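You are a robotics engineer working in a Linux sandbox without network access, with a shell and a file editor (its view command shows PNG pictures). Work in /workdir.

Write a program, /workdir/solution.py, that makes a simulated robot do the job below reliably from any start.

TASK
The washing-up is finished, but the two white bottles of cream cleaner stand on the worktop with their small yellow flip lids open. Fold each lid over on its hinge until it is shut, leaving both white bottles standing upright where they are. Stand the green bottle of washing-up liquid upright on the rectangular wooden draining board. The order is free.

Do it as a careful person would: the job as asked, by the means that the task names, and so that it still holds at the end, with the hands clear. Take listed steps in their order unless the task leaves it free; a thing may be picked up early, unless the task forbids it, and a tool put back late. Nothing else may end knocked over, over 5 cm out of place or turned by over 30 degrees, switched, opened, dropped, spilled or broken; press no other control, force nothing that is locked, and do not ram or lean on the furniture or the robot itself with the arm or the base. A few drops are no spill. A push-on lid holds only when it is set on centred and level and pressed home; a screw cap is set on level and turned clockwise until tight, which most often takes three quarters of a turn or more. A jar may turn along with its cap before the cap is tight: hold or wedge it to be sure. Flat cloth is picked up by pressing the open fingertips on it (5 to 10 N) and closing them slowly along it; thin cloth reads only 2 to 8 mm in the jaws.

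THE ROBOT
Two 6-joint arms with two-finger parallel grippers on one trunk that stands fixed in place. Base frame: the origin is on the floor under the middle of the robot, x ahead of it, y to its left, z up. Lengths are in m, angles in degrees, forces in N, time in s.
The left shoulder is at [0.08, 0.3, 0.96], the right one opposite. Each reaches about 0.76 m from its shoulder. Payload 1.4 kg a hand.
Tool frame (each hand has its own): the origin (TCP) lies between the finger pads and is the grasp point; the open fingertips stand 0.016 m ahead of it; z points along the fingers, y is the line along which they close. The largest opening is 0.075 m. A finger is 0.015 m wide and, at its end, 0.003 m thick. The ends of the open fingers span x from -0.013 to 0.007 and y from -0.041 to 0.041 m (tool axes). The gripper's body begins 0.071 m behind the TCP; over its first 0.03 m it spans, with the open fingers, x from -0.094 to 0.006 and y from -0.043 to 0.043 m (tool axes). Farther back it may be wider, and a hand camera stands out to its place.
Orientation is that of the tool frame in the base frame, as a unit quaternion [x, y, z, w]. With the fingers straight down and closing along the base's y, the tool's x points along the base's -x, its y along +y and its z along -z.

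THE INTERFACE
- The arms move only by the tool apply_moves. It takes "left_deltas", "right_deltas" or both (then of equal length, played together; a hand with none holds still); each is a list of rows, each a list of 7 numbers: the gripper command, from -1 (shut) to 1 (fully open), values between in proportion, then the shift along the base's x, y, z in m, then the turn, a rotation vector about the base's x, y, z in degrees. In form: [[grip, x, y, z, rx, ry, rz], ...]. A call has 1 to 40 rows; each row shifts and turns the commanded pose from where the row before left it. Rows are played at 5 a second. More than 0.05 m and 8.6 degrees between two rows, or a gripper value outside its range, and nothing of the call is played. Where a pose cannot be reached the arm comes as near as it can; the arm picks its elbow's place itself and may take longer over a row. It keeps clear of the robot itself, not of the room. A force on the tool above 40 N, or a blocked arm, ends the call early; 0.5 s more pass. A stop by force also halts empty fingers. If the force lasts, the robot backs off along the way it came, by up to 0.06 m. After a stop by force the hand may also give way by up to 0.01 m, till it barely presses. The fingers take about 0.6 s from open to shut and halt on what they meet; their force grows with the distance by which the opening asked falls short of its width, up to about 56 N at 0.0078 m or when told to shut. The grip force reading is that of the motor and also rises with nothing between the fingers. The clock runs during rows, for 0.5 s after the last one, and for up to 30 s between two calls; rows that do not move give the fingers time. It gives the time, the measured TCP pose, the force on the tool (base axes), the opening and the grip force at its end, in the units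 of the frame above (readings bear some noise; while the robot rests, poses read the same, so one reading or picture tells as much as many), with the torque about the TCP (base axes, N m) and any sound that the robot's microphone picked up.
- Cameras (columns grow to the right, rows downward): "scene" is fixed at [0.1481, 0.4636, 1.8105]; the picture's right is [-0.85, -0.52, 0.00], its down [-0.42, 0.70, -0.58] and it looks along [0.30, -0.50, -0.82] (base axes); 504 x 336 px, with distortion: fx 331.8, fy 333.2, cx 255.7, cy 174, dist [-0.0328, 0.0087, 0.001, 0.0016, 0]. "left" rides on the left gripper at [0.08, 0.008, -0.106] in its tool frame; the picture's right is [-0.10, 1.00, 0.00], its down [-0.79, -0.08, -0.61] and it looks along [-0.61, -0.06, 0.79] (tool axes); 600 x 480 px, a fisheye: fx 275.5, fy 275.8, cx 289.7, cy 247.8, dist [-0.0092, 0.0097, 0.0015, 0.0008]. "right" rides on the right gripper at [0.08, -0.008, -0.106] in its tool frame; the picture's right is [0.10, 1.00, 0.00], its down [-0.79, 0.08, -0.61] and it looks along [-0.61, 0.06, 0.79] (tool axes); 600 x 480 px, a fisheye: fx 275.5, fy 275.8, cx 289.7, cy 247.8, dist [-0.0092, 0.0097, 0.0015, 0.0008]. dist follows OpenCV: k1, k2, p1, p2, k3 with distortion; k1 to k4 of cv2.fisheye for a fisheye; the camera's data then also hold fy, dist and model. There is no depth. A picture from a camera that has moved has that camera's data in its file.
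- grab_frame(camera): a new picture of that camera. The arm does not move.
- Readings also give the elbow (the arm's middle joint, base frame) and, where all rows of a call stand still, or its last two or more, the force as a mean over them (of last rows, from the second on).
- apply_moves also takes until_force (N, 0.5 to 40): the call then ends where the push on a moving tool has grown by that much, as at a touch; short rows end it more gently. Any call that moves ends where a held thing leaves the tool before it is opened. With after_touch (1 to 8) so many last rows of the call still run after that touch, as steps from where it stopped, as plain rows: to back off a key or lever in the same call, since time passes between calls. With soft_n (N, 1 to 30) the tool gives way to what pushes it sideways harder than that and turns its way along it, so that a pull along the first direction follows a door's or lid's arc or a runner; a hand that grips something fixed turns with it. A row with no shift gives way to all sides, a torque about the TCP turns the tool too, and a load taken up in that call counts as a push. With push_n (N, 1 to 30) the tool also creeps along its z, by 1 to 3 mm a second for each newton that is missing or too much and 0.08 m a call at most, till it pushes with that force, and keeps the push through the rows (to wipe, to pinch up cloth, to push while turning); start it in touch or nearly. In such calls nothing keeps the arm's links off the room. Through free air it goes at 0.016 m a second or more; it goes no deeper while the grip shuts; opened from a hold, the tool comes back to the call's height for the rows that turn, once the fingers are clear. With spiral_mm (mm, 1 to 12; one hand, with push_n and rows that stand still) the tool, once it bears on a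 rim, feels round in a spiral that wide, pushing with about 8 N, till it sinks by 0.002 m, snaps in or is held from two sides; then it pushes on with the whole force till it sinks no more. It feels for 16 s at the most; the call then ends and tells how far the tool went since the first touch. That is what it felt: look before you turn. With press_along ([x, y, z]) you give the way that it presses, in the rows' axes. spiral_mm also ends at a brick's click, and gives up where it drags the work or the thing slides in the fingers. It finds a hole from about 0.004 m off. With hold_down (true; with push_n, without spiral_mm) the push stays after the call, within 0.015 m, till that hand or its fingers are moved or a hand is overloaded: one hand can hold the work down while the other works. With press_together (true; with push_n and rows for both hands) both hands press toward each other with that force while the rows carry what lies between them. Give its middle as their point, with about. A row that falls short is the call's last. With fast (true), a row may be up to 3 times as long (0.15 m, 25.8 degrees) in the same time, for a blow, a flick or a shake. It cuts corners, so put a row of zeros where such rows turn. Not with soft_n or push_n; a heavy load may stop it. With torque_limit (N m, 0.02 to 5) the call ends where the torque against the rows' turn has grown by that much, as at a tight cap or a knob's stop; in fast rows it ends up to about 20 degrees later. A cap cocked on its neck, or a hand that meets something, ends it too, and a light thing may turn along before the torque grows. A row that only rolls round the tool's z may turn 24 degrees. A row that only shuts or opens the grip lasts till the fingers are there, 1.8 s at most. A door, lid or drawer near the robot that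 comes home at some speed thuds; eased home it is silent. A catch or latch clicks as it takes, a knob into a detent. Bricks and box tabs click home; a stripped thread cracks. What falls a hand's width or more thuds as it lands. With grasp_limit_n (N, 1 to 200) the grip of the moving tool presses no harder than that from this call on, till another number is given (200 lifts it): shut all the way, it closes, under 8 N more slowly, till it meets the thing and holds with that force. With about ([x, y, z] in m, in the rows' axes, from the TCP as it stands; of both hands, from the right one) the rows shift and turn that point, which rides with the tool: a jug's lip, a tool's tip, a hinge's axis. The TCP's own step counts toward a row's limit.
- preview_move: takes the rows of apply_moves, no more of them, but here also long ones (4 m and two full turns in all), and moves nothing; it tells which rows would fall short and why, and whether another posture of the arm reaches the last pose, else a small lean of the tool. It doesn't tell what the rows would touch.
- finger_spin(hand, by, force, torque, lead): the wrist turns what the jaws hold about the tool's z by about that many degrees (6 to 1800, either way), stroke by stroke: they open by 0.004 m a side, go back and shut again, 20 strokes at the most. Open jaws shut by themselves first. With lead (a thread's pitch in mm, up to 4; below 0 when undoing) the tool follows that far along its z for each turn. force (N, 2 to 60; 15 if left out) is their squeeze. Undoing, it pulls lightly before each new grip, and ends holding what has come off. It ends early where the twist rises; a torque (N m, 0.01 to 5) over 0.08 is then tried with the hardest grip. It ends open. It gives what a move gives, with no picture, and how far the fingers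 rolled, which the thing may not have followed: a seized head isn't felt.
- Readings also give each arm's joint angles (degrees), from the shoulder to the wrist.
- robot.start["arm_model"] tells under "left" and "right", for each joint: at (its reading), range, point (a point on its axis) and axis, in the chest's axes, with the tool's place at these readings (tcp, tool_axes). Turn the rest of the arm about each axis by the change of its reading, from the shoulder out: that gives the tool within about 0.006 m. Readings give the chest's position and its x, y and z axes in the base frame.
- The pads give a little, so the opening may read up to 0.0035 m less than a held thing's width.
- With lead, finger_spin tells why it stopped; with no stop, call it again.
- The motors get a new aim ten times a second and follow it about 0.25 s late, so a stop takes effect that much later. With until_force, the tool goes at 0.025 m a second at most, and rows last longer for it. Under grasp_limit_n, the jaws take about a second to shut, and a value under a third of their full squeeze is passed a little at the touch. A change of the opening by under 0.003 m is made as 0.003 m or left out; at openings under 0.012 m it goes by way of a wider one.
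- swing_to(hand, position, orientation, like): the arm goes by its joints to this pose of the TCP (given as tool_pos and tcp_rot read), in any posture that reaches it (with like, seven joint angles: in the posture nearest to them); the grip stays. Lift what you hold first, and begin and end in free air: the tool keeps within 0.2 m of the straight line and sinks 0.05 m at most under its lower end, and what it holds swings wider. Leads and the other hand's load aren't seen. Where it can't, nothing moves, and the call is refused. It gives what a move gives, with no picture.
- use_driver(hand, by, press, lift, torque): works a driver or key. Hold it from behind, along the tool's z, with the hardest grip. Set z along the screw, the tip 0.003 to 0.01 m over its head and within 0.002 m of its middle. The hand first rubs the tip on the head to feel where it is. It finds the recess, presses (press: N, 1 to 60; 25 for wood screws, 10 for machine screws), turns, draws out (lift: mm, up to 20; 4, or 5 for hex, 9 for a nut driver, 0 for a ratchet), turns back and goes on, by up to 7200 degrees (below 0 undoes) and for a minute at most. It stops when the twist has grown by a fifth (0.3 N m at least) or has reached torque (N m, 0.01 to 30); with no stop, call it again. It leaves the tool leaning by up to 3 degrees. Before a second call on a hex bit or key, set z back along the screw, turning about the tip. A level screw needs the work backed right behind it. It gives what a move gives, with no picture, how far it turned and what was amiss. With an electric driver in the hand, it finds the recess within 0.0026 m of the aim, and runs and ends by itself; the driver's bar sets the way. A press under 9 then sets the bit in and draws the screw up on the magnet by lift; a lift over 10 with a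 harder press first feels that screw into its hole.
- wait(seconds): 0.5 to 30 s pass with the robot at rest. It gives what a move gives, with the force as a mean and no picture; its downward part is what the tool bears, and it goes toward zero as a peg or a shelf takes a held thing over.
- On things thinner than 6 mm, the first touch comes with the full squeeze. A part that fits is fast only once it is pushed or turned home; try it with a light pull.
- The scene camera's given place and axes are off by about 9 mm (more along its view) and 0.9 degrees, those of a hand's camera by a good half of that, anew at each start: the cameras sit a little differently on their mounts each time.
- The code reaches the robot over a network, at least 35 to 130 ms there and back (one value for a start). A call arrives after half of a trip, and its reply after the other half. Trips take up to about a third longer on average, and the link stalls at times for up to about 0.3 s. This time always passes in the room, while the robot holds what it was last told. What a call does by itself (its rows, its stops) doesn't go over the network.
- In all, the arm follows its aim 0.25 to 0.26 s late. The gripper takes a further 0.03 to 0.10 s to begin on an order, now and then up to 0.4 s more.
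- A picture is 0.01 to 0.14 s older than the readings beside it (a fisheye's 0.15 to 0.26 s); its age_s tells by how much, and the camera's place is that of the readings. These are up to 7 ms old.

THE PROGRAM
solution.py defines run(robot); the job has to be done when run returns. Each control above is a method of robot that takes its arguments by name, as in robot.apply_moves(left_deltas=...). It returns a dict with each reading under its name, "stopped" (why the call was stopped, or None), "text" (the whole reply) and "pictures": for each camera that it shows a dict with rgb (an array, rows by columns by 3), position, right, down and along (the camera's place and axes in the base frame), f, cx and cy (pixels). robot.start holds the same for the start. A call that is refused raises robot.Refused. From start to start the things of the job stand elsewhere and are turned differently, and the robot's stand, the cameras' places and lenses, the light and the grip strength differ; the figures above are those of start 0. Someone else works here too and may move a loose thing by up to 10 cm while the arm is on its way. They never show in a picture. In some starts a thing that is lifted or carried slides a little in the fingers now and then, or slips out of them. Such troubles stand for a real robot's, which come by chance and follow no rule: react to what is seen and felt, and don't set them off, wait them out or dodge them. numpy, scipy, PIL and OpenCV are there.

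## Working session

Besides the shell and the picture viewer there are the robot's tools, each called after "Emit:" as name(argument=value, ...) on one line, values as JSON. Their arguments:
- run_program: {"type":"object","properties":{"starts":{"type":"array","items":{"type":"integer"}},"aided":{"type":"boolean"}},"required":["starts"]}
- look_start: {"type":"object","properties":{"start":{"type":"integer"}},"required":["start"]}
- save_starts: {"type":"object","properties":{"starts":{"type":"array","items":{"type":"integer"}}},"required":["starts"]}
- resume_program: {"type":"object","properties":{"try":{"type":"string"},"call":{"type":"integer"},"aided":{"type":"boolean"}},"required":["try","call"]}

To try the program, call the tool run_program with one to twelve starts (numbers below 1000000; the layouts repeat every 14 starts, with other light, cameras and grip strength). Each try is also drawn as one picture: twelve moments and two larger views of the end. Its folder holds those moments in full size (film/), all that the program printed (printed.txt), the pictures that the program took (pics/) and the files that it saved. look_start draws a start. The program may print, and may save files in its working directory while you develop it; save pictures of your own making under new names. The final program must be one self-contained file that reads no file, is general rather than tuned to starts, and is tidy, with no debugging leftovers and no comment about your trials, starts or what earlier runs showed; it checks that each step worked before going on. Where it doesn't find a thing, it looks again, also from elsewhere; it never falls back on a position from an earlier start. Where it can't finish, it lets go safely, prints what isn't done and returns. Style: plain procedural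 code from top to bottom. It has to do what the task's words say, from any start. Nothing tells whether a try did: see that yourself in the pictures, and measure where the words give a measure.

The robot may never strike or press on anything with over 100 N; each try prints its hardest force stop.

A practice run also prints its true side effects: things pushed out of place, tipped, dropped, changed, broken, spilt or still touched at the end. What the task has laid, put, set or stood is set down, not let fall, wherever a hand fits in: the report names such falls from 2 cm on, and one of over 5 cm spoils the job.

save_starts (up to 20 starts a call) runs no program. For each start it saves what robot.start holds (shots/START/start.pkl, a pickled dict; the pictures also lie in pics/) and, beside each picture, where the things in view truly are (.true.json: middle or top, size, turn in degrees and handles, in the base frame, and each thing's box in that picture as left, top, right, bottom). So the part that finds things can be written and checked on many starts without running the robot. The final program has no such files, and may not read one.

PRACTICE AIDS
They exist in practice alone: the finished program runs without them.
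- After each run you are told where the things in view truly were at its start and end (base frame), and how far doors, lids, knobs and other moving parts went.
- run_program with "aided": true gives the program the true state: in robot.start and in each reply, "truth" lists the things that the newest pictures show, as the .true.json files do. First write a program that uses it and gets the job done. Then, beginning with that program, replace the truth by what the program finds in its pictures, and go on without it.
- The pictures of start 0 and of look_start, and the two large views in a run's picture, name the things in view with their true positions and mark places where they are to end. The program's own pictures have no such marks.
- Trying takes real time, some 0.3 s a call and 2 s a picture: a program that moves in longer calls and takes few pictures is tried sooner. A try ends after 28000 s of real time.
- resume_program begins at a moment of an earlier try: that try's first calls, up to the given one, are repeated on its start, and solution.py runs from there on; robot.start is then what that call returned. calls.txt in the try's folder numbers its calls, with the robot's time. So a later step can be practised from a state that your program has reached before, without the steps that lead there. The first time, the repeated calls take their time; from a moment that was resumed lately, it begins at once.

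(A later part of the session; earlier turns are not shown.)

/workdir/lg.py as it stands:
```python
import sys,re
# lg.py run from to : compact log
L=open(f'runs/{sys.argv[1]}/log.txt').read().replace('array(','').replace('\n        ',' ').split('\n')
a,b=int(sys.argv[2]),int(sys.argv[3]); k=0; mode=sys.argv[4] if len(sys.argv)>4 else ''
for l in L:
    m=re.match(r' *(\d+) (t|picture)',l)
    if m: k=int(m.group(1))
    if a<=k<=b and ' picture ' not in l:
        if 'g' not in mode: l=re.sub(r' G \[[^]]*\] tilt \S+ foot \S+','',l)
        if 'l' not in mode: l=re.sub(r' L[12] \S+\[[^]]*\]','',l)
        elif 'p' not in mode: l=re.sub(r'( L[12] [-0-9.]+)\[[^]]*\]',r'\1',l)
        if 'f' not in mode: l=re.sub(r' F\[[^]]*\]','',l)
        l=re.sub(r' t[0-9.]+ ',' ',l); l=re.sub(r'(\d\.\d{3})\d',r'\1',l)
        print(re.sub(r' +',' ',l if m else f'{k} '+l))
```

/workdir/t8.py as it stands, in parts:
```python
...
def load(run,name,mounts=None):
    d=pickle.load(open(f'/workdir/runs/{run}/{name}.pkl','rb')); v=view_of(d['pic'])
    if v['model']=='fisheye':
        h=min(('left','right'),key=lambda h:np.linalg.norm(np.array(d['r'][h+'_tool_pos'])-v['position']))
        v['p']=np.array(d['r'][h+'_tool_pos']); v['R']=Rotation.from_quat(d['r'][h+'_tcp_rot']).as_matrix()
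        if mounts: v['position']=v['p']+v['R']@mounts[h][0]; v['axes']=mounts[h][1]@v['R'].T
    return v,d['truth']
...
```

Emit:
run_program(starts=[0,2,3,4,5,7,8,9], aided=true)

```text
start 0: the program ran to its end; ended at 175 s after 153 calls; force stops 0; side effects: none; picture: runs/019_start0/film.png
truly, at the start (base frame, m): cream cleaner flip lid middle [0.517, 0.148, 1.122], turned to 120.0 degrees (shut 0.0, open 150.0); second cream cleaner flip lid middle [0.497, -0.052, 1.122], turned to 120.0 degrees (shut 0.0, open 150.0); washing-up liquid middle [0.523, -0.231, 1.012], turned 124.0 degrees; draining board middle [0.75, -0.112, 0.91], turned -90.0 degrees; cream cleaner middle [0.55, 0.148, 1.003], turned 90.0 degrees; end top drawer middle [0.61, -0.377, 0.735], slid to 0.0 (shut 0.0, open 0.4); cream cleaner middle [0.53, -0.052, 1.003], turned 90.0 degrees
truly, at the end (base frame, m): cream cleaner flip lid middle [0.55, 0.148, 1.11], turned to -0.0 degrees (shut 0.0, open 150.0); second cream cleaner flip lid middle [0.53, -0.052, 1.11], turned to -0.0 degrees (shut 0.0, open 150.0); washing-up liquid middle [0.732, -0.196, 1.032], turned 128.0 degrees; draining board middle [0.75, -0.112, 0.91], turned -90.0 degrees; cream cleaner middle [0.55, 0.148, 1.003], turned 90.0 degrees; cream cleaner middle [0.53, -0.052, 1.003], turned 90.0 degrees
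truly, parts that move: cream cleaner flip lid turns from 0 (shut) to 150 (open) degrees: 120 at the start, -0 to 120 on the way, -0 at the end; second cream cleaner flip lid turns from 0 (shut) to 150 (open) degrees: 120 at the start, -0 to 120 on the way, -0 at the end; end top drawer slides from 0 (shut) to 400 (open) mm: 0 at the start, 0 to 0 on the way, 0 at the end; microwave timer turns from 0 (shut) to 280 (open) degrees: 0 at the start, 0 to 0 on the way, 0 at the end; worktop light switch turns from -10 (shut) to 10 (open) degrees: 10 at the start, 10 to 10 on the way, 10 at the end

start 2: the program ran to its end; ended at 115 s after 95 calls; force stops 0; side effects: none; picture: runs/019_start2/film.png
truly, at the start (base frame, m): cream cleaner flip lid middle [0.517, 0.047, 1.122], turned to 120.0 degrees (shut 0.0, open 150.0); second cream cleaner flip lid middle [0.497, -0.153, 1.122], turned to 120.0 degrees (shut 0.0, open 150.0); washing-up liquid middle [0.54, -0.318, 1.012], turned 2.0 degrees; draining board middle [0.75, -0.213, 0.91], turned -90.0 degrees; cream cleaner middle [0.53, -0.153, 1.003], turned 90.0 degrees; magnetic card middle [0.457, -0.498, 1.13], turned -180.0 degrees; end top drawer middle [0.61, -0.177, 0.735], slid to 0.0 (shut 0.0, open 0.4); cream cleaner middle [0.55, 0.047, 1.003], turned 90.0 degrees; magnetic card middle [0.541, -0.498, 1.135], turned 180.0 degrees; sink cupboard right door middle [0.423, 0.298, 0.481], turned to 0.0 degrees (shut 0.0, open 100.0)
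truly, at the end (base frame, m): cream cleaner flip lid middle [0.55, 0.047, 1.11], turned to -0.0 degrees (shut 0.0, open 150.0); second cream cleaner flip lid middle [0.53, -0.153, 1.11], turned to -0.0 degrees (shut 0.0, open 150.0); washing-up liquid middle [0.726, -0.301, 1.032], turned 7.0 degrees; draining board middle [0.75, -0.213, 0.91], turned -90.0 degrees; magnetic card middle [0.457, -0.498, 1.13], turned -180.0 degrees; cream cleaner middle [0.53, -0.153, 1.003], turned 90.0 degrees; magnetic note pad middle [0.476, -0.498, 1.291], turned -180.0 degrees; magnetic card middle [0.541, -0.498, 1.135], turned 180.0 degrees; cream cleaner middle [0.55, 0.047, 1.003], turned 90.0 degrees; magnetic card middle [0.445, -0.498, 1.425], turned -180.0 degrees; magnetic landscape picture middle [0.618, -0.498, 1.274], turned -180.0 degrees
truly, parts that move: cream cleaner flip lid turns from 0 (shut) to 150 (open) degrees: 120 at the start, -0 to 120 on the way, -0 at the end; second cream cleaner flip lid turns from 0 (shut) to 150 (open) degrees: 120 at the start, -0 to 120 on the way, -0 at the end; end top drawer slides from 0 (shut) to 400 (open) mm: 0 at the start, 0 to 0 on the way, 0 at the end; sink cupboard right door turns from 0 (shut) to 100 (open) degrees: 0 at the start, 0 to 0 on the way, 0 at the end; worktop light switch turns from -10 (shut) to 10 (open) degrees: 10 at the start, 10 to 10 on the way, 10 at the end

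start 3: the program ran to its end; ended at 120 s after 102 calls; force stops 0; side effects: none; picture: runs/019_start3/film.png
truly, at the start (base frame, m): cream cleaner flip lid middle [0.517, 0.264, 1.122], turned to 120.0 degrees (shut 0.0, open 150.0); second cream cleaner flip lid middle [0.497, 0.064, 1.122], turned to 120.0 degrees (shut 0.0, open 150.0); washing-up liquid middle [0.521, -0.265, 1.012], turned -9.0 degrees; draining board middle [0.75, 0.004, 0.91], turned -90.0 degrees; cream cleaner middle [0.55, 0.264, 1.003], turned 90.0 degrees; magnetic card middle [0.457, -0.398, 1.13], turned -180.0 degrees; cream cleaner middle [0.53, 0.064, 1.003], turned 90.0 degrees; magnetic card middle [0.541, -0.398, 1.135], turned 180.0 degrees; end top drawer middle [0.61, -0.077, 0.735], slid to 0.0 (shut 0.0, open 0.4); sink cupboard right door middle [0.423, 0.398, 0.481], turned to 0.0 degrees (shut 0.0, open 100.0)
truly, at the end (base frame, m): cream cleaner flip lid middle [0.55, 0.264, 1.11], turned to 0.0 degrees (shut 0.0, open 150.0); second cream cleaner flip lid middle [0.531, 0.064, 1.11], turned to -0.0 degrees (shut 0.0, open 150.0); washing-up liquid middle [0.734, -0.115, 1.032], turned 1.0 degrees; draining board middle [0.75, 0.004, 0.91], turned -90.0 degrees; magnetic card middle [0.457, -0.398, 1.13], turned -180.0 degrees; magnetic note pad middle [0.476, -0.398, 1.291], turned -180.0 degrees; magnetic card middle [0.541, -0.398, 1.135], turned 180.0 degrees; cream cleaner middle [0.55, 0.264, 1.003], turned 90.0 degrees; magnetic card middle [0.445, -0.398, 1.425], turned -180.0 degrees; cream cleaner middle [0.53, 0.064, 1.003], turned 90.0 degrees; magnetic landscape picture middle [0.618, -0.398, 1.274], turned -180.0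 degrees; magnetic card middle [0.458, -0.398, 1.506], turned -180.0 degrees; magnetic card middle [0.702, -0.398, 1.121], turned 180.0 degrees
truly, parts that move: cream cleaner flip lid turns from 0 (shut) to 150 (open) degrees: 120 at the start, 0 to 120 on the way, 0 at the end; second cream cleaner flip lid turns from 0 (shut) to 150 (open) degrees: 120 at the start, -0 to 120 on the way, -0 at the end; end top drawer slides from 0 (shut) to 400 (open) mm: 0 at the start, 0 to 0 on the way, 0 at the end; sink cupboard right door turns from 0 (shut) to 100 (open) degrees: 0 at the start, 0 to 0 on the way, 0 at the end; worktop light switch turns from -10 (shut) to 10 (open) degrees: 10 at the start, 10 to 10 on the way, 10 at the end

start 4: the program ran to its end; ended at 163 s after 132 calls; force stops 0; side effects: none; picture: runs/019_start4/film.png
truly, at the start (base frame, m): cream cleaner flip lid middle [0.517, 0.141, 1.122], turned to 120.0 degrees (shut 0.0, open 150.0); second cream cleaner flip lid middle [0.497, -0.059, 1.122], turned to 120.0 degrees (shut 0.0, open 150.0); washing-up liquid middle [0.514, -0.214, 1.012], turned -156.0 degrees; draining board middle [0.75, -0.119, 0.91], turned -90.0 degrees; magnetic card middle [0.457, -0.398, 1.13], turned -180.0 degrees; cream cleaner middle [0.55, 0.141, 1.003], turned 90.0 degrees; cream cleaner middle [0.53, -0.059, 1.003], turned 90.0 degrees; magnetic card middle [0.541, -0.398, 1.135], turned 180.0 degrees; end top drawer middle [0.61, -0.077, 0.735], slid to 0.0 (shut 0.0, open 0.4); sink cupboard right door middle [0.423, 0.398, 0.481], turned to 0.0 degrees (shut 0.0, open 100.0)
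truly, at the end (base frame, m): cream cleaner flip lid middle [0.55, 0.141, 1.11], turned to -0.0 degrees (shut 0.0, open 150.0); second cream cleaner flip lid middle [0.53, -0.059, 1.11], turned to -0.0 degrees (shut 0.0, open 150.0); washing-up liquid middle [0.733, -0.215, 1.032], turned -162.0 degrees; draining board middle [0.75, -0.119, 0.91], turned -90.0 degrees; magnetic card middle [0.457, -0.398, 1.13], turned -180.0 degrees; magnetic note pad middle [0.476, -0.398, 1.291], turned -180.0 degrees; magnetic card middle [0.541, -0.398, 1.135], turned 180.0 degrees; cream cleaner middle [0.55, 0.141, 1.003], turned 90.0 degrees; magnetic card middle [0.445, -0.398, 1.425], turned -180.0 degrees; cream cleaner middle [0.53, -0.059, 1.003], turned 90.0 degrees; magnetic landscape picture middle [0.618, -0.398, 1.274], turned -180.0 degrees; magnetic card middle [0.458, -0.398, 1.506], turned -180.0 degrees
truly, parts that move: cream cleaner flip lid turns from 0 (shut) to 150 (open) degrees: 120 at the start, -0 to 120 on the way, -0 at the end; second cream cleaner flip lid turns from 0 (shut) to 150 (open) degrees: 120 at the start, -0 to 120 on the way, -0 at the end; end top drawer slides from 0 (shut) to 400 (open) mm: 0 at the start, 0 to 0 on the way, 0 at the end; sink cupboard right door turns from 0 (shut) to 100 (open) degrees: 0 at the start, 0 to 0 on the way, 0 at the end; microwave timer turns from 0 (shut) to 280 (open) degrees: 0 at the start, 0 to 0 on the way, 0 at the end

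start 5: the program ran to its end; ended at 112 s after 93 calls; force stops 0; side effects: none; picture: runs/019_start5/film.png
truly, at the start (base frame, m): cream cleaner flip lid middle [0.517, 0.141, 1.122], turned to 120.0 degrees (shut 0.0, open 150.0); second cream cleaner flip lid middle [0.497, -0.059, 1.122], turned to 120.0 degrees (shut 0.0, open 150.0); washing-up liquid middle [0.506, -0.163, 1.012], turned -82.0 degrees; draining board middle [0.75, -0.119, 0.91], turned -90.0 degrees; cream cleaner middle [0.55, 0.141, 1.003], turned 90.0 degrees; cream cleaner middle [0.53, -0.059, 1.003], turned 90.0 degrees; end top drawer middle [0.61, -0.177, 0.735], slid to 0.0 (shut 0.0, open 0.4); sink cupboard right door middle [0.423, 0.298, 0.481], turned to 0.0 degrees (shut 0.0, open 100.0)
truly, at the end (base frame, m): cream cleaner flip lid middle [0.55, 0.141, 1.11], turned to -0.0 degrees (shut 0.0, open 150.0); second cream cleaner flip lid middle [0.53, -0.059, 1.11], turned to -0.0 degrees (shut 0.0, open 150.0); washing-up liquid middle [0.735, -0.228, 1.032], turned -93.0 degrees; draining board middle [0.75, -0.119, 0.91], turned -90.0 degrees; magnetic card middle [0.457, -0.498, 1.13], turned -180.0 degrees; magnetic note pad middle [0.476, -0.498, 1.291], turned -180.0 degrees; cream cleaner middle [0.55, 0.141, 1.003], turned 90.0 degrees; magnetic card middle [0.541, -0.498, 1.135], turned 180.0 degrees; cream cleaner middle [0.53, -0.059, 1.003], turned 90.0 degrees; magnetic card middle [0.445, -0.498, 1.425], turned -180.0 degrees; magnetic landscape picture middle [0.618, -0.498, 1.274], turned -180.0 degrees
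truly, parts that move: cream cleaner flip lid turns from 0 (shut) to 150 (open) degrees: 120 at the start, -0 to 120 on the way, -0 at the end; second cream cleaner flip lid turns from 0 (shut) to 150 (open) degrees: 120 at the start, -0 to 120 on the way, -0 at the end; end top drawer slides from 0 (shut) to 400 (open) mm: 0 at the start, 0 to 0 on the way, 0 at the end; sink cupboard right door turns from 0 (shut) to 100 (open) degrees: 0 at the start, 0 to 0 on the way, 0 at the end; microwave timer turns from 0 (shut) to 280 (open) degrees: 0 at the start, 0 to 0 on the way, 0 at the end

start 7: the program ran to its end; ended at 143 s after 118 calls; force stops 0; side effects: none; picture: runs/019_start7/film.png
truly, at the start (base frame, m): cream cleaner flip lid middle [0.517, 0.21, 1.122], turned to 120.0 degrees (shut 0.0, open 150.0); second cream cleaner flip lid middle [0.497, 0.01, 1.122], turned to 120.0 degrees (shut 0.0, open 150.0); washing-up liquid middle [0.459, -0.127, 1.012], turned -64.0 degrees; draining board middle [0.75, -0.05, 0.91], turned -90.0 degrees; cream cleaner middle [0.55, 0.21, 1.003], turned 90.0 degrees; end top drawer middle [0.61, -0.277, 0.735], slid to 0.0 (shut 0.0, open 0.4); cream cleaner middle [0.53, 0.01, 1.003], turned 90.0 degrees; sink cupboard right door middle [0.423, 0.198, 0.481], turned to 0.0 degrees (shut 0.0, open 100.0)
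truly, at the end (base frame, m): cream cleaner flip lid middle [0.551, 0.21, 1.11], turned to -0.0 degrees (shut 0.0, open 150.0); second cream cleaner flip lid middle [0.53, 0.01, 1.11], turned to -0.0 degrees (shut 0.0, open 150.0); washing-up liquid middle [0.674, -0.133, 1.032], turned -72.0 degrees; draining board middle [0.75, -0.05, 0.91], turned -90.0 degrees; cream cleaner middle [0.55, 0.21, 1.003], turned 90.0 degrees; magnetic card middle [0.457, -0.598, 1.13], turned -180.0 degrees; cream cleaner middle [0.53, 0.01, 1.003], turned 90.0 degrees; magnetic note pad middle [0.476, -0.598, 1.291], turned -180.0 degrees; magnetic card middle [0.541, -0.598, 1.135], turned 180.0 degrees
truly, parts that move: cream cleaner flip lid turns from 0 (shut) to 150 (open) degrees: 120 at the start, -0 to 120 on the way, -0 at the end; second cream cleaner flip lid turns from 0 (shut) to 150 (open) degrees: 120 at the start, -0 to 120 on the way, -0 at the end; end top drawer slides from 0 (shut) to 400 (open) mm: 0 at the start, 0 to 0 on the way, 0 at the end; sink cupboard right door turns from 0 (shut) to 100 (open) degrees: 0 at the start, 0 to 0 on the way, 0 at the end; microwave timer turns from 0 (shut) to 280 (open) degrees: 0 at the start, 0 to 0 on the way, 0 at the end; worktop light switch turns from -10 (shut) to 10 (open) degrees: 10 at the start, 10 to 10 on the way, 10 at the end

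start 8: the program ran to its end; ended at 126 s after 111 calls; force stops 0; side effects: none; picture: runs/019_start8/film.png
truly, at the start (base frame, m): cream cleaner flip lid middle [0.5, 0.27, 1.122], turned to 120.0 degrees (shut 0.0, open 150.0); second cream cleaner flip lid middle [0.48, 0.07, 1.122], turned to 120.0 degrees (shut 0.0, open 150.0); washing-up liquid middle [0.405, -0.195, 1.012], turned -48.0 degrees; draining board middle [0.733, 0.01, 0.91], turned -90.0 degrees; magnetic card middle [0.491, -0.448, 1.135], turned 180.0 degrees; magnetic card middle [0.652, -0.448, 1.121], turned 180.0 degrees; magnetic landscape picture middle [0.568, -0.448, 1.274], turned -180.0 degrees; magnetic note pad middle [0.426, -0.448, 1.291], turned -180.0 degrees; cream cleaner middle [0.533, 0.27, 1.003], turned 90.0 degrees; end top drawer middle [0.56, -0.127, 0.735], slid to 0.0 (shut 0.0, open 0.4); magnetic card middle [0.781, -0.448, 1.222], turned -180.0 degrees; cream cleaner middle [0.513, 0.07, 1.003], turned 90.0 degrees; magnetic card middle [0.719, -0.448, 1.369], turned 180.0 degrees; magnetic card middle [0.395, -0.448, 1.425], turned -180.0 degrees; magnetic card middle [0.788, -0.448, 1.326], turned 180.0 degrees; pastry brush middle [0.734, 0.077, 1.05], turned -67.0 degrees
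truly, at the end (base frame, m): cream cleaner flip lid middle [0.533, 0.27, 1.11], turned to -0.0 degrees (shut 0.0, open 150.0); second cream cleaner flip lid middle [0.513, 0.07, 1.11], turned to -0.0 degrees (shut 0.0, open 150.0); washing-up liquid middle [0.71, -0.096, 1.032], turned -47.0 degrees; draining board middle [0.733, 0.01, 0.91], turned -90.0 degrees; magnetic card middle [0.407, -0.448, 1.13], turned -180.0 degrees; magnetic note pad middle [0.426, -0.448, 1.291], turned -180.0 degrees; magnetic card middle [0.491, -0.448, 1.135], turned 180.0 degrees; cream cleaner middle [0.533, 0.27, 1.003], turned 90.0 degrees; cream cleaner middle [0.513, 0.07, 1.003], turned 90.0 degrees; magnetic card middle [0.395, -0.448, 1.425], turned -180.0 degrees; magnetic landscape picture middle [0.568, -0.448, 1.274], turned -180.0 degrees; magnetic card middle [0.652, -0.448, 1.121], turned 180.0 degrees; magnetic card middle [0.408, -0.448, 1.506], turned -180.0 degrees
truly, parts that move: cream cleaner flip lid turns from 0 (shut) to 150 (open) degrees: 120 at the start, -0 to 120 on the way, -0 at the end; second cream cleaner flip lid turns from 0 (shut) to 150 (open) degrees: 120 at the start, -0 to 120 on the way, -0 at the end; end top drawer slides from 0 (shut) to 400 (open) mm: 0 at the start, 0 to 0 on the way, 0 at the end; worktop light switch turns from -10 (shut) to 10 (open) degrees: 10 at the start, 10 to 10 on the way, 10 at the end; microwave timer turns from 0 (shut) to 280 (open) degrees: 0 at the start, 0 to 0 on the way, 0 at the end

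start 9: the program ran to its end; ended at 108 s after 92 calls; force stops 0; side effects: none; picture: runs/019_start9/film.png
truly, at the start (base frame, m): cream cleaner flip lid middle [0.467, 0.1, 1.122], turned to 120.0 degrees (shut 0.0, open 150.0); second cream cleaner flip lid middle [0.447, -0.1, 1.122], turned to 120.0 degrees (shut 0.0, open 150.0); washing-up liquid middle [0.455, -0.308, 1.013], turned -20.0 degrees; draining board middle [0.7, -0.16, 0.91], turned -90.0 degrees; magnetic card middle [0.407, -0.498, 1.13], turned -180.0 degrees; cream cleaner middle [0.48, -0.1, 1.003], turned 90.0 degrees; magnetic card middle [0.491, -0.498, 1.135], turned 180.0 degrees; cream cleaner middle [0.5, 0.1, 1.003], turned 90.0 degrees; magnetic note pad middle [0.426, -0.498, 1.291], turned -180.0 degrees; magnetic card middle [0.652, -0.498, 1.121], turned 180.0 degrees; magnetic landscape picture middle [0.568, -0.498, 1.274], turned -180.0 degrees; wooden spatula middle [0.652, -0.053, 1.056], turned 164.0 degrees; end top drawer middle [0.56, -0.177, 0.735], slid to 0.0 (shut 0.0, open 0.4); enamel jug middle [0.656, -0.08, 1.02], turned -148.0 degrees; pastry brush middle [0.701, -0.093, 1.05], turned -67.0 degrees; wooden spoon middle [0.705, -0.029, 1.06], turned 63.0 degrees
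truly, at the end (base frame, m): cream cleaner flip lid middle [0.5, 0.1, 1.11], turned to -0.0 degrees (shut 0.0, open 150.0); second cream cleaner flip lid middle [0.48, -0.1, 1.11], turned to -0.0 degrees (shut 0.0, open 150.0); washing-up liquid middle [0.68, -0.252, 1.033], turned -14.0 degrees; draining board middle [0.7, -0.16, 0.91], turned -90.0 degrees; magnetic card middle [0.407, -0.498, 1.13], turned -180.0 degrees; magnetic card middle [0.491, -0.498, 1.135], turned 180.0 degrees; magnetic note pad middle [0.426, -0.498, 1.291], turned -180.0 degrees; cream cleaner middle [0.48, -0.1, 1.003], turned 90.0 degrees; cream cleaner middle [0.5, 0.1, 1.003], turned 90.0 degrees; magnetic card middle [0.395, -0.498, 1.425], turned -180.0 degrees; magnetic landscape picture middle [0.568, -0.498, 1.274], turned -180.0 degrees; magnetic card middle [0.652, -0.498, 1.121], turned 180.0 degrees
truly, parts that move: cream cleaner flip lid turns from 0 (shut) to 150 (open) degrees: 120 at the start, -0 to 120 on the way, -0 at the end; second cream cleaner flip lid turns from 0 (shut) to 150 (open) degrees: 120 at the start, -0 to 120 on the way, -0 at the end; end top drawer slides from 0 (shut) to 400 (open) mm: 0 at the start, 0 to 0 on the way, 0 at the end; worktop light switch turns from -10 (shut) to 10 (open) degrees: 10 at the start, 10 to 10 on the way, 10 at the end; microwave timer turns from 0 (shut) to 280 (open) degrees: 0 at the start, 0 to 0 on the way, 0 at the end
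```

```bash
cd /workdir && cp solution.py v019.py
python3 sm.py 019
```

```text
019_start0 S w28 22:[stopped in row 7 (right hand): the arm was blocked] 24:[stopped in row 4 (right hand): the arm was blocked] S w28 50:[stopped in row 4 (right hand): the held thing left] w0 S w28 85:[stopped in row 2 (right hand): the arm was blocked] S l-60 l-75! r-60 r-75! | 
019_start2 mount0.84 S w28 36:[stopped in row 2 (right hand): the arm was blocked] mount0.84 51:nog S mount0.78 mount0.79 l-60! r-60 r-75! | 
019_start3 mount0.34 S w28 mount0.60 53:nog S l-60 l-75! l-60 l-75! | 
019_start4 S w28 22:[stopped in row 7 (right hand): the held thing left] w0 S w28 44:[stopped in row 4 (right hand): the held thing left] w0 S w28 77:[stopped in row 2 (right hand): the arm was blocked] S l-60! r-60! | 
019_start5 S w30 52:nog S l-60! r-60! | 
019_start7 S 16:nog S 28:nog S w30 74:nog S l-60 l-75! r-60! | 
019_start8 mount0.80 S w30 35:nog mount0.80 59:nog S l-60 l-75! r-60! | 
019_start9 mount0.88 S w29 24:nog 26:nog 28:nog 30:nog 32:nog S l-60! r-60! | 
```

```bash
cd /workdir && python3 lg.py 019_start0 19 90 gf | grep -v "find_\|camera_mount" | cut -c1-230
```

```text
 19 r n4 g1.00 d[38 6 7] r[ 0 -1 0] -> [ 0.520 -0.233 1.128] y8.2 d-0.4 r0.1 F[-4 -1 -2] w0.075/0 G [0.523, -0.231, 1.012] tilt 0 foot 0.9
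 21 r n4 g-1.00 d[0 0 0] r[0 0 0] -> [ 0.520 -0.233 1.128] y8.4 d-0.5 r-0.0 F[-3 0 0] w0.028/56 G [0.523, -0.232, 1.013] tilt 1 foot 0.9
 22 r n7 g-1.00 d[ 0 0 56] r[ 2 -11 0] -> [ 0.523 -0.232 1.129] y8.3 d-1.2 r0.1 F[0 0 0] w0.028/56 stopped in row 7 (right hand): the arm was blocked; the commanded pose is now the measured one G [0.528, -0.232, 1.013] tilt 1 foot
 23 r n4 g-1.00 d[-3 0 42] r[0 1 0] -> [ 0.521 -0.232 1.130] y8.3 d6.2 r-0.0 F[ 0 1 -7] w0.028/56 G [0.515, -0.234, 1.014] tilt 5 foot 0.898
 24 r n4 g-1.00 d[-2 0 40] r[ 1 -6 0] -> [ 0.519 -0.232 1.128] y8.4 d8.0 r0.0 F[-1 -1 -1] w0.028/56 stopped in row 4 (right hand): the arm was blocked; the commanded pose is now the measured one G [0.509, -0.234, 1.014] tilt 6 foo
 26 r n2 g-1.00 d[ 0 0 -8] r[0 0 0] -> [ 0.520 -0.232 1.127] y8.5 d7.1 r0.0 F[0 0 3] w0.028/56 G [0.51, -0.234, 1.014] tilt 7 foot 0.898
 27 r n2 g-1.00 d[ 0 0 -8] r[0 0 0] -> [ 0.521 -0.232 1.128] y8.3 d5.7 r0.1 F[1 0 3] w0.028/56 G [0.511, -0.234, 1.014] tilt 7 foot 0.898
 28 r n2 g-1.00 d[ 0 0 -8] r[0 0 0] -> [ 0.522 -0.232 1.128] y8.4 d4.4 r0.1 F[1 1 4] w0.028/56 G [0.512, -0.234, 1.015] tilt 7 foot 0.898
 29 r n6 g-1.00 d[ 0 0 -44] r[-2 11 0] -> [ 0.530 -0.230 1.125] y8.5 d6.8 r0.1 F[-2 0 3] w0.028/56 G [0.516, -0.233, 1.015] tilt 9 foot 0.897
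 30 r n4 g0.10 d[0 0 0] r[0 0 0] -> [ 0.526 -0.231 1.090] y8.5 d13.8 r0.2 F[2 0 2] w0.041/0 G [0.496, -0.235, 1.013] tilt 1 foot 0.9
 31 r n4 g1.00 d[0 0 0] r[0 0 0] -> [ 0.525 -0.231 1.086] y8.6 d14.6 r0.2 F[1 0 0] w0.075/0 G [0.497, -0.234, 1.013] tilt 0 foot 0.9
 32 r n8 g1.00 d[-183 -28 0] r[0 0 0] -> [ 0.341 -0.260 1.080] y8.2 d15.1 r0.3 F[0 1 2] w0.075/0 G [0.497, -0.234, 1.013] tilt 0 foot 0.9
 33 r n5 g1.00 d[-71 -20 59] r[-2 23 -8] -> [ 0.269 -0.279 1.134] y0.1 d38.4 r-0.3 F[-1 -2 -3] w0.075/0 G [0.497, -0.234, 1.013] tilt 0 foot 0.9
 34 r n2 g1.00 d[1 0 6] r[0 0 0] -> [ 0.270 -0.280 1.140] y0.1 d38.0 r-0.1 F[0 1 1] w0.075/0 G [0.497, -0.234, 1.013] tilt 0 foot 0.9
 38 r n5 g1.00 d[39 80 79] r[0 0 5] -> [ 0.307 -0.201 1.219] y4.7 d38.3 r0.1 F[-1 0 2] w0.075/0 G [0.497, -0.234, 1.013] tilt 0 foot 0.9
 40 r n5 g1.00 d[ 62 -48 -73] r[ 1 -8 5] -> [ 0.369 -0.248 1.149] y9.7 d30.1 r0.2 F[1 2 2] w0.075/0 G [0.497, -0.234, 1.013] tilt 0 foot 0.9
 42 r n6 g1.00 d[ 62 4 -22] r[ 5 -30 -1] -> [ 0.431 -0.243 1.130] y8.5 d-0.4 r-0.1 F[0 1 2] w0.075/0 G [0.497, -0.234, 1.013] tilt 0 foot 0.9
 44 r n3 g1.00 d[26 2 -2] r[0 0 0] -> [ 0.456 -0.241 1.121] y8.4 d0.8 r-0.2 F[-2 1 -1] w0.075/0 G [0.497, -0.234, 1.013] tilt 0 foot 0.9
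 46 r n4 g1.00 d[38 6 5] r[ 0 -1 0] -> [ 0.493 -0.236 1.126 ] y8.3 d0.2 r0.0 F[-3 0 -2] w0.075/0 G [0.497, -0.234, 1.013] tilt 0 foot 0.9
 48 r n4 g-1.00 d[0 0 0] r[0 0 0] -> [ 0.494 -0.235 1.127] y8.4 d-0.2 r-0.0 F[-1 -1 0] w0.028/56 G [0.497, -0.235, 1.013] tilt 1 foot 0.9
 49 r n7 g-1.00 d[ 0 0 56] r[ 2 -11 0] -> [ 0.495 -0.236 1.132] y8.5 d-1.1 r-0.0 F[-1 0 -3] w0.028/56 G [0.499, -0.235, 1.015] tilt 1 foot 0.902
 50 r n4 g-1.00 d[-1 0 37] r[0 1 0] -> [ 0.497 -0.235 1.214 ] y8.2 d-8.9 r0.3 F[1 0 0] w0.000/43 stopped in row 4 (right hand): the held thing left the tool; the commanded pose is now the measured one G [0.492, -0.24, 1.014] tilt 
 51 r n4 g1.00 d[0 0 0] r[0 0 0] -> [ 0.497 -0.235 1.213 ] y8.1 d-8.7 r0.2 F[0 0 0] w0.074/0 G [0.499, -0.235, 1.013] tilt 1 foot 0.9
 52 r n7 g1.00 d[-156 -22 0] r[0 0 0] -> [ 0.342 -0.258 1.217] y8.1 d-9.4 r0.1 F[0 2 2] w0.074/0 G [0.5, -0.235, 1.013] tilt 0 foot 0.9
 53 r n8 g1.00 d[-72 -22 -78] r[-4 47 -8] -> [ 0.269 -0.279 1.135] y0.2 d38.4 r-0.1 F[ 0 0 -3] w0.074/0 G [0.5, -0.235, 1.013] tilt 0 foot 0.9
 54 r n2 g1.00 d[ 0 -1 4] r[0 0 0] -> [ 0.270 -0.279 1.138] y0.3 d38.3 r0.0 F[ 0 1 -2] w0.074/0 G [0.5, -0.235, 1.013] tilt 0 foot 0.9
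 58 r n6 g1.00 d[39 80 81] r[0 0 5] -> [ 0.309 -0.201 1.220] y4.9 d37.6 r0.4 F[-2 -3 -6] w0.074/0 G [0.5, -0.235, 1.013] tilt 0 foot 0.9
 60 r n5 g1.00 d[ 62 -48 -73] r[ 0 -8 5] -> [ 0.371 -0.247 1.148] y9.1 d30.6 r0.1 F[2 2 2] w0.074/0 G [0.5, -0.235, 1.013] tilt 0 foot 0.9
 62 r n6 g1.00 d[ 62 3 -21] r[ 5 -30 -1] -> [ 0.432 -0.245 1.130] y8.4 d-0.5 r-0.3 F[-1 0 1] w0.074/0 G [0.5, -0.235, 1.013] tilt 0 foot 0.9
 64 r n3 g1.00 d[28 3 -3] r[0 1 0] -> [ 0.459 -0.242 1.121] y8.1 d0.5 r-0.1 F[-5 1 -4] w0.074/0 G [0.5, -0.235, 1.013] tilt 0 foot 0.9
 66 r n4 g1.00 d[39 7 7] r[0 0 0] -> [ 0.496 -0.236 1.128 ] y8.2 d0.2 r-0.1 F[-4 -1 -1] w0.074/0 G [0.5, -0.235, 1.013] tilt 0 foot 0.9
 68 r n4 g-1.00 d[0 0 0] r[0 0 0] -> [ 0.497 -0.235 1.129 ] y8.4 d-0.0 r0.0 F[-3 -1 0] w0.028/56 G [0.5, -0.236, 1.013] tilt 1 foot 0.9
 69 r n7 g-1.00 d[ 0 0 56] r[ 2 -11 0] -> [ 0.499 -0.236 1.133] y8.2 d-1.2 r-0.2 F[-2 0 -8] w0.028/56 G [0.503, -0.236, 1.015] tilt 1 foot 0.902
 70 r n4 g-1.00 d[-2 1 37] r[0 1 0] -> [ 0.502 -0.234 1.161 ] y8.2 d0.2 r-0.1 F[ 0 -1 -8] w0.028/56 G [0.503, -0.235, 1.042] tilt 1 foot 0.928
 71 r n2 g-1.00 d[-5 0 10] r[0 0 0] -> [ 0.500 -0.234 1.169] y8.5 d0.6 r0.3 F[ 1 0 -8] w0.028/56 G [0.5, -0.235, 1.05] tilt 1 foot 0.936
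 73 r n4 g-1.00 d[37 6 3] r[ 0 -1 0] -> [ 0.532 -0.229 1.175] y8.7 d-0.3 r0.2 F[-4 -1 -7] w0.028/56 G [0.533, -0.23, 1.056] tilt 1 foot 0.943
 75 r n5 g-1.00 d[45 7 -3] r[0 0 0] -> [ 0.577 -0.222 1.173] y8.6 d-0.2 r-0.0 F[-5 -1 -7] w0.028/56 G [0.578, -0.223, 1.054] tilt 1 foot 0.941
 77 r n4 g-1.00 d[39 7 -1] r[0 0 0] -> [ 0.617 -0.214 1.172] y8.7 d-0.8 r0.0 F[-6 -1 -8] w0.028/56 G [0.62, -0.216, 1.053] tilt 1 foot 0.94
 79 r n4 g-1.00 d[39 6 -1] r[0 1 0] -> [ 0.656 -0.209 1.170] y8.7 d-0.1 r-0.1 F[-6 -2 -9] w0.028/56 G [0.658, -0.21, 1.051] tilt 1 foot 0.937
 81 r n4 g-1.00 d[38 7 1] r[0 0 0] -> [ 0.695 -0.202 1.169] y9.0 d0.2 r-0.1 F[-10 -1 -10] w0.028/56 G [0.696, -0.203, 1.049] tilt 1 foot 0.936
 83 r n4 g-1.00 d[40 7 2] r[0 0 0] -> [ 0.736 -0.196 1.168] y8.7 d0.1 r-0.1 F[-17 -2 -12] w0.028/56 G [0.737, -0.198, 1.047] tilt 1 foot 0.934
 85 r n2 g-1.00 d[ 0 0 -8] r[0 0 0] -> [ 0.737 -0.195 1.152 ] y8.9 d1.6 r-0.0 F[-3 1 -2] w0.028/56 stopped in row 2 (right hand): the arm was blocked; the commanded pose is now the measured one G [0.736, -0.197, 1.033] tilt 2 foot
 86 r n2 g-1.00 d[ 0 0 -8] r[0 0 0] -> [ 0.739 -0.194 1.152] y8.8 d0.3 r-0.1 F[9 1 5] w0.028/56 G [0.737, -0.197, 1.033] tilt 2 foot 0.919
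 87 r n2 g-1.00 d[ 0 0 -8] r[0 0 0] -> [ 0.737 -0.195 1.151] y8.8 d-0.5 r-0.1 F[6 2 5] w0.028/56 G [0.736, -0.197, 1.033] tilt 2 foot 0.919
 88 r n2 g-1.00 d[ 0 0 -8] r[0 0 0] -> [ 0.737 -0.195 1.151 ] y8.9 d-1.5 r-0.1 F[-2 -1 2] w0.028/56 G [0.736, -0.197, 1.033] tilt 2 foot 0.919
 89 r n2 g-1.00 d[ 0 0 -8] r[0 0 0] -> [ 0.736 -0.195 1.151] y8.9 d-2.7 r-0.0 F[5 2 4] w0.028/56 G [0.736, -0.197, 1.033] tilt 2 foot 0.919
 90 r n6 g-1.00 d[ 0 0 -44] r[-2 11 0] -> [ 0.739 -0.194 1.148 ] y8.9 d1.6 r-0.2 F[-6 -1 1] w0.028/56 G [0.737, -0.197, 1.033] tilt 2 foot 0.919
```

```bash
cd /workdir && python3 lg.py 019_start4 20 80 gf | grep -v "find_\|camera_mount" | grep "g-1.00\|stopped" | cut -c1-230; python3 lg.py 019_start2 32 40 gf | grep -v "find_" | cut -c1-230
```

```text
 21 r n4 g-1.00 d[0 0 0] r[0 0 0] -> [ 0.525 -0.213 1.11 ] y10.5 d-0.0 r0.1 F[-3 0 0] w0.028/60 G [0.514, -0.214, 1.013] tilt 0 foot 0.9
 22 r n7 g-1.00 d[ 0 0 56] r[ 2 -11 0] -> [ 0.529 -0.212 1.150] y10.6 d-8.5 r0.2 F[ 2 0 -2] w0.000/44 stopped in row 7 (right hand): the held thing left the tool; the commanded pose is now the measured one G [0.518, -0.213, 1.013]
 23 r n3 g-1.00 d[-4 -1 2] r[-2 8 0] -> [ 0.526 -0.213 1.142] y10.6 d0.6 r0.1 F[ 0 0 -2] w0.000/44 G [0.518, -0.213, 1.013] tilt 0 foot 0.9
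 24 r n2 g-1.00 d[-1 0 9] r[ 0 -1 0] -> [ 0.526 -0.213 1.153] y10.5 d0.3 r-0.1 F[ 0 1 -2] w0.000/44 G [0.518, -0.213, 1.013] tilt 0 foot 0.9
 42 r n4 g-1.00 d[0 0 0] r[0 0 0] -> [ 0.528 -0.212 1.106] y10.7 d0.2 r-0.1 F[-3 -1 0] w0.028/61 G [0.518, -0.214, 1.013] tilt 1 foot 0.9
 43 r n7 g-1.00 d[ 0 0 56] r[ 2 -11 0] -> [ 0.530 -0.212 1.110] y10.6 d-1.0 r-0.1 F[-3 -1 -5] w0.028/59 G [0.521, -0.213, 1.014] tilt 1 foot 0.9
 44 r n4 g-1.00 d[-2 0 39] r[0 1 0] -> [ 0.532 -0.211 1.193] y10.7 d-8.5 r0.1 F[2 0 0] w0.000/46 stopped in row 4 (right hand): the held thing left the tool; the commanded pose is now the measured one G [0.519, -0.207, 1.013] tilt
 62 r n4 g-1.00 d[0 0 0] r[0 0 0] -> [ 0.530 -0.210 1.104] y11.0 d0.5 r-0.2 F[-3 1 0] w0.028/60 G [0.52, -0.212, 1.013] tilt 0 foot 0.9
 63 r n7 g-1.00 d[ 0 0 56] r[ 2 -11 0] -> [ 0.532 -0.209 1.108] y10.9 d-0.8 r-0.2 F[-1 -2 -2] w0.028/60 G [0.523, -0.211, 1.013] tilt 1 foot 0.9
 64 r n4 g-1.00 d[-2 -1 38] r[0 1 0] -> [ 0.535 -0.209 1.133] y10.9 d0.4 r0.0 F[ 1 1 -8] w0.028/60 G [0.524, -0.21, 1.039] tilt 1 foot 0.926
 65 r n2 g-1.00 d[-5 -1 13] r[0 0 0] -> [ 0.531 -0.210 1.146] y10.6 d0.5 r-0.0 F[ 2 0 -5] w0.028/60 G [0.521, -0.212, 1.052] tilt 1 foot 0.939
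 67 r n4 g-1.00 d[41 -2 0] r[ 0 0 -1] -> [ 0.568 -0.212 1.147] y9.7 d-0.0 r0.0 F[-4 -1 -8] w0.028/60 G [0.557, -0.212, 1.053] tilt 1 foot 0.94
 69 r n5 g-1.00 d[46 -1 -1] r[ 0 0 -1] -> [ 0.615 -0.212 1.152 ] y9.1 d-0.9 r0.1 F[-5 -1 -7] w0.028/60 G [0.606, -0.212, 1.056] tilt 1 foot 0.943
 71 r n4 g-1.00 d[41 -2 -5] r[ 0 1 -1] -> [ 0.657 -0.213 1.145] y8.3 d-0.1 r-0.0 F[-8 -1 -8] w0.028/60 G [0.647, -0.213, 1.05] tilt 1 foot 0.937
 73 r n4 g-1.00 d[41 -2 1] r[ 0 0 -1] -> [ 0.699 -0.215 1.146] y7.5 d-0.1 r-0.2 F[-7 0 -7] w0.028/60 G [0.689, -0.214, 1.05] tilt 1 foot 0.937
 75 r n4 g-1.00 d[41 -2 0] r[ 0 0 -1] -> [ 0.742 -0.216 1.145] y6.7 d-0.2 r-0.1 F[-10 0 -8] w0.028/60 G [0.732, -0.216, 1.048] tilt 1 foot 0.936
 77 r n2 g-1.00 d[ 0 0 -8] r[0 0 0] -> [ 0.741 -0.216 1.127] y6.7 d2.1 r-0.1 F[-2 0 -2] w0.028/60 stopped in row 2 (right hand): the arm was blocked; the commanded pose is now the measured one G [0.729, -0.217, 1.033] tilt 2 foot 
 78 r n2 g-1.00 d[ 0 0 -8] r[0 0 0] -> [ 0.742 -0.216 1.126] y6.8 d1.0 r-0.1 F[5 1 3] w0.028/60 G [0.732, -0.216, 1.033] tilt 1 foot 0.92
 79 r n2 g-1.00 d[ 0 0 -8] r[0 0 0] -> [ 0.743 -0.217 1.126] y6.8 d-0.3 r-0.2 F[6 2 4] w0.028/60 G [0.733, -0.216, 1.033] tilt 1 foot 0.92
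 80 r n2 g-1.00 d[ 0 0 -8] r[0 0 0] -> [ 0.742 -0.217 1.126] y6.8 d-1.4 r-0.2 F[5 1 4] w0.028/59 G [0.733, -0.216, 1.033] tilt 1 foot 0.92
 32 r n4 g-1.00 d[39 4 -2] r[0 1 1] -> [ 0.709 -0.308 1.153] y-0.6 d0.3 r-0.0 F[-8 -1 -8] w0.028/58 G [0.696, -0.308, 1.053] tilt 2 foot 0.939
 34 r n4 g-1.00 d[39 4 0] r[0 0 0] -> [ 0.749 -0.305 1.150] y-1.0 d-0.0 r0.0 F[-10 -1 -8] w0.028/58 G [0.736, -0.306, 1.049] tilt 2 foot 0.936
 36 r n2 g-1.00 d[ 0 0 -8] r[0 0 0] -> [ 0.749 -0.306 1.131 ] y-0.4 d2.3 r0.1 F[-2 0 0] w0.028/58 stopped in row 2 (right hand): the arm was blocked; the commanded pose is now the measured one G [0.733, -0.305, 1.034] tilt 3 foot 
 37 r n2 g-1.00 d[ 0 0 -8] r[0 0 0] -> [ 0.751 -0.306 1.131] y-0.5 d0.8 r-0.2 F[ 2 -1 1] w0.028/58 G [0.734, -0.306, 1.034] tilt 4 foot 0.919
 38 r n2 g-1.00 d[ 0 0 -8] r[0 0 0] -> [ 0.751 -0.307 1.131] y-0.6 d-0.5 r-0.3 F[7 0 3] w0.028/58 G [0.735, -0.306, 1.034] tilt 4 foot 0.919
 39 r n2 g-1.00 d[ 0 0 -8] r[0 0 0] -> [ 0.751 -0.307 1.131] y-0.6 d-1.6 r-0.5 F[7 0 4] w0.028/58 G [0.734, -0.306, 1.034] tilt 4 foot 0.919
 40 r n2 g-1.00 d[ 0 0 -8] r[0 0 0] -> [ 0.751 -0.308 1.132 ] y-0.8 d-3.1 r-0.6 F[11 0 5] w0.028/58 G [0.735, -0.306, 1.034] tilt 4 foot 0.919
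```

```bash
cd /workdir
python3 lg.py 019_start4 13 62 | grep "find_green" | cut -c1-90 | sed -n '1,4p;9,12p;17,20p'; python3 lg.py 019_start0 13 72 | grep "find_green" | cut -c1-90| sed -n '1,5p;10,13p;18,22p'
python3 - <<'EOF'
import pickle,cv2,numpy as np
ims=[]
for run,ks in (('019_start4',(20,41,61,66,76)),('019_start0',(20,25,47,67,72)),('019_start5',(20,24)),('019_start9',(20,24)),('014_start4',(20,))):
    for k in ks:
        try: im=pickle.load(open(f'/workdir/runs/{run}/v{k}.pkl','rb'))['pic']['rgb'][::-1,::-1,::-1]
        except Exception as e: print(run,k,e); continue
        im=(255*(im[130:330,210:410]/255.)**0.55).astype(np.uint8); im=cv2.resize(im,(340,340),interpolation=cv2.INTER_CUBIC); cv2.putText(im,f'{run[9:]}:{k}',(3,14),0,0.5,(0,0,255),1); ims.append(im)
while len(ims)%5: ims.append(ims[0]*0)
cv2.imwrite('/workdir/tmp/m.png',np.vstack([np.hstack(ims[i:i+5]) for i in range(0,len(ims),5)]))
EOF
```

```text
14 find_green [ 0.523 -0.212 1.102 -1.531 0.012 28.968]
16 find_green [ 0.520 -0.215 1.103 -1.754 -0.305 30.75 ]
18 find_green [ 0.525 -0.214 1.101 -1.319 0.055 39.33 ]
20 find_green [ 0.517 -0.216 1.103 -0.833 -0.024 35.074]
35 find_green [ 0.533 -0.210 1.098 -1.306 -0.066 31.642]
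37 find_green [ 0.529 -0.212 1.105 -1.662 -0.186 35.645]
39 find_green [ 0.529 -0.212 1.100 -0.610 -0.362 42.852]
41 find_green [ 0.519 -0.213 1.102 -0.980 0.032 31.979]
55 find_green [ 0.535 -0.208 1.098 -1.193 -0.035 30.105]
57 find_green [ 0.534 -0.209 1.106 -1.626 -0.315 37.263 ]
59 find_green [ 0.530 -0.210 1.101 -0.760 0.068 39.326]
61 find_green [ 0.524 -0.211 1.102 -0.673 0.407 35.863]
14 find_green [ 0.533 -0.23 1.121 -0.904 -0.561 115.909]
16 find_green [ 0.523 -0.233 1.123 0.176 0.123 109.921]
18 find_green [ 0.520 -0.232 1.121 -0.568 -0.348 117.057]
20 find_green [ 0.517 -0.232 1.118 -0.555 -1.253 118.231]
25 find_green [ 0.512 -0.235 1.117 1.138 1.322 109.581]
41 find_green [ 0.506 -0.233 1.121 -0.962 -0.870 115.181]
43 find_green [ 0.496 -0.235 1.123 -0.021 0.078 109.599]
45 find_green [ 0.494 -0.235 1.121 -0.220 -0.681 112.163]
47 find_green [ 0.492 -0.235 1.119 -0.489 -1.052 115.812]
61 find_green [ 0.507 -0.233 1.122 -0.906 -0.705 118.379]
63 find_green [ 0.500 -0.236 1.122 0.113 0.071 109.992]
65 find_green [ 0.498 -0.235 1.123 -0.685 -0.041 118.553 ]
67 find_green [ 0.495 -0.233 1.119 -0.459 -1.118 117.736]
72 find_green [ 0.496 -0.236 1.158 -0.166 -0.402 121.887]
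019_start5 24 [Errno 2] No such file or directory: '/workdir/runs/019_start5/v24.pkl'
```

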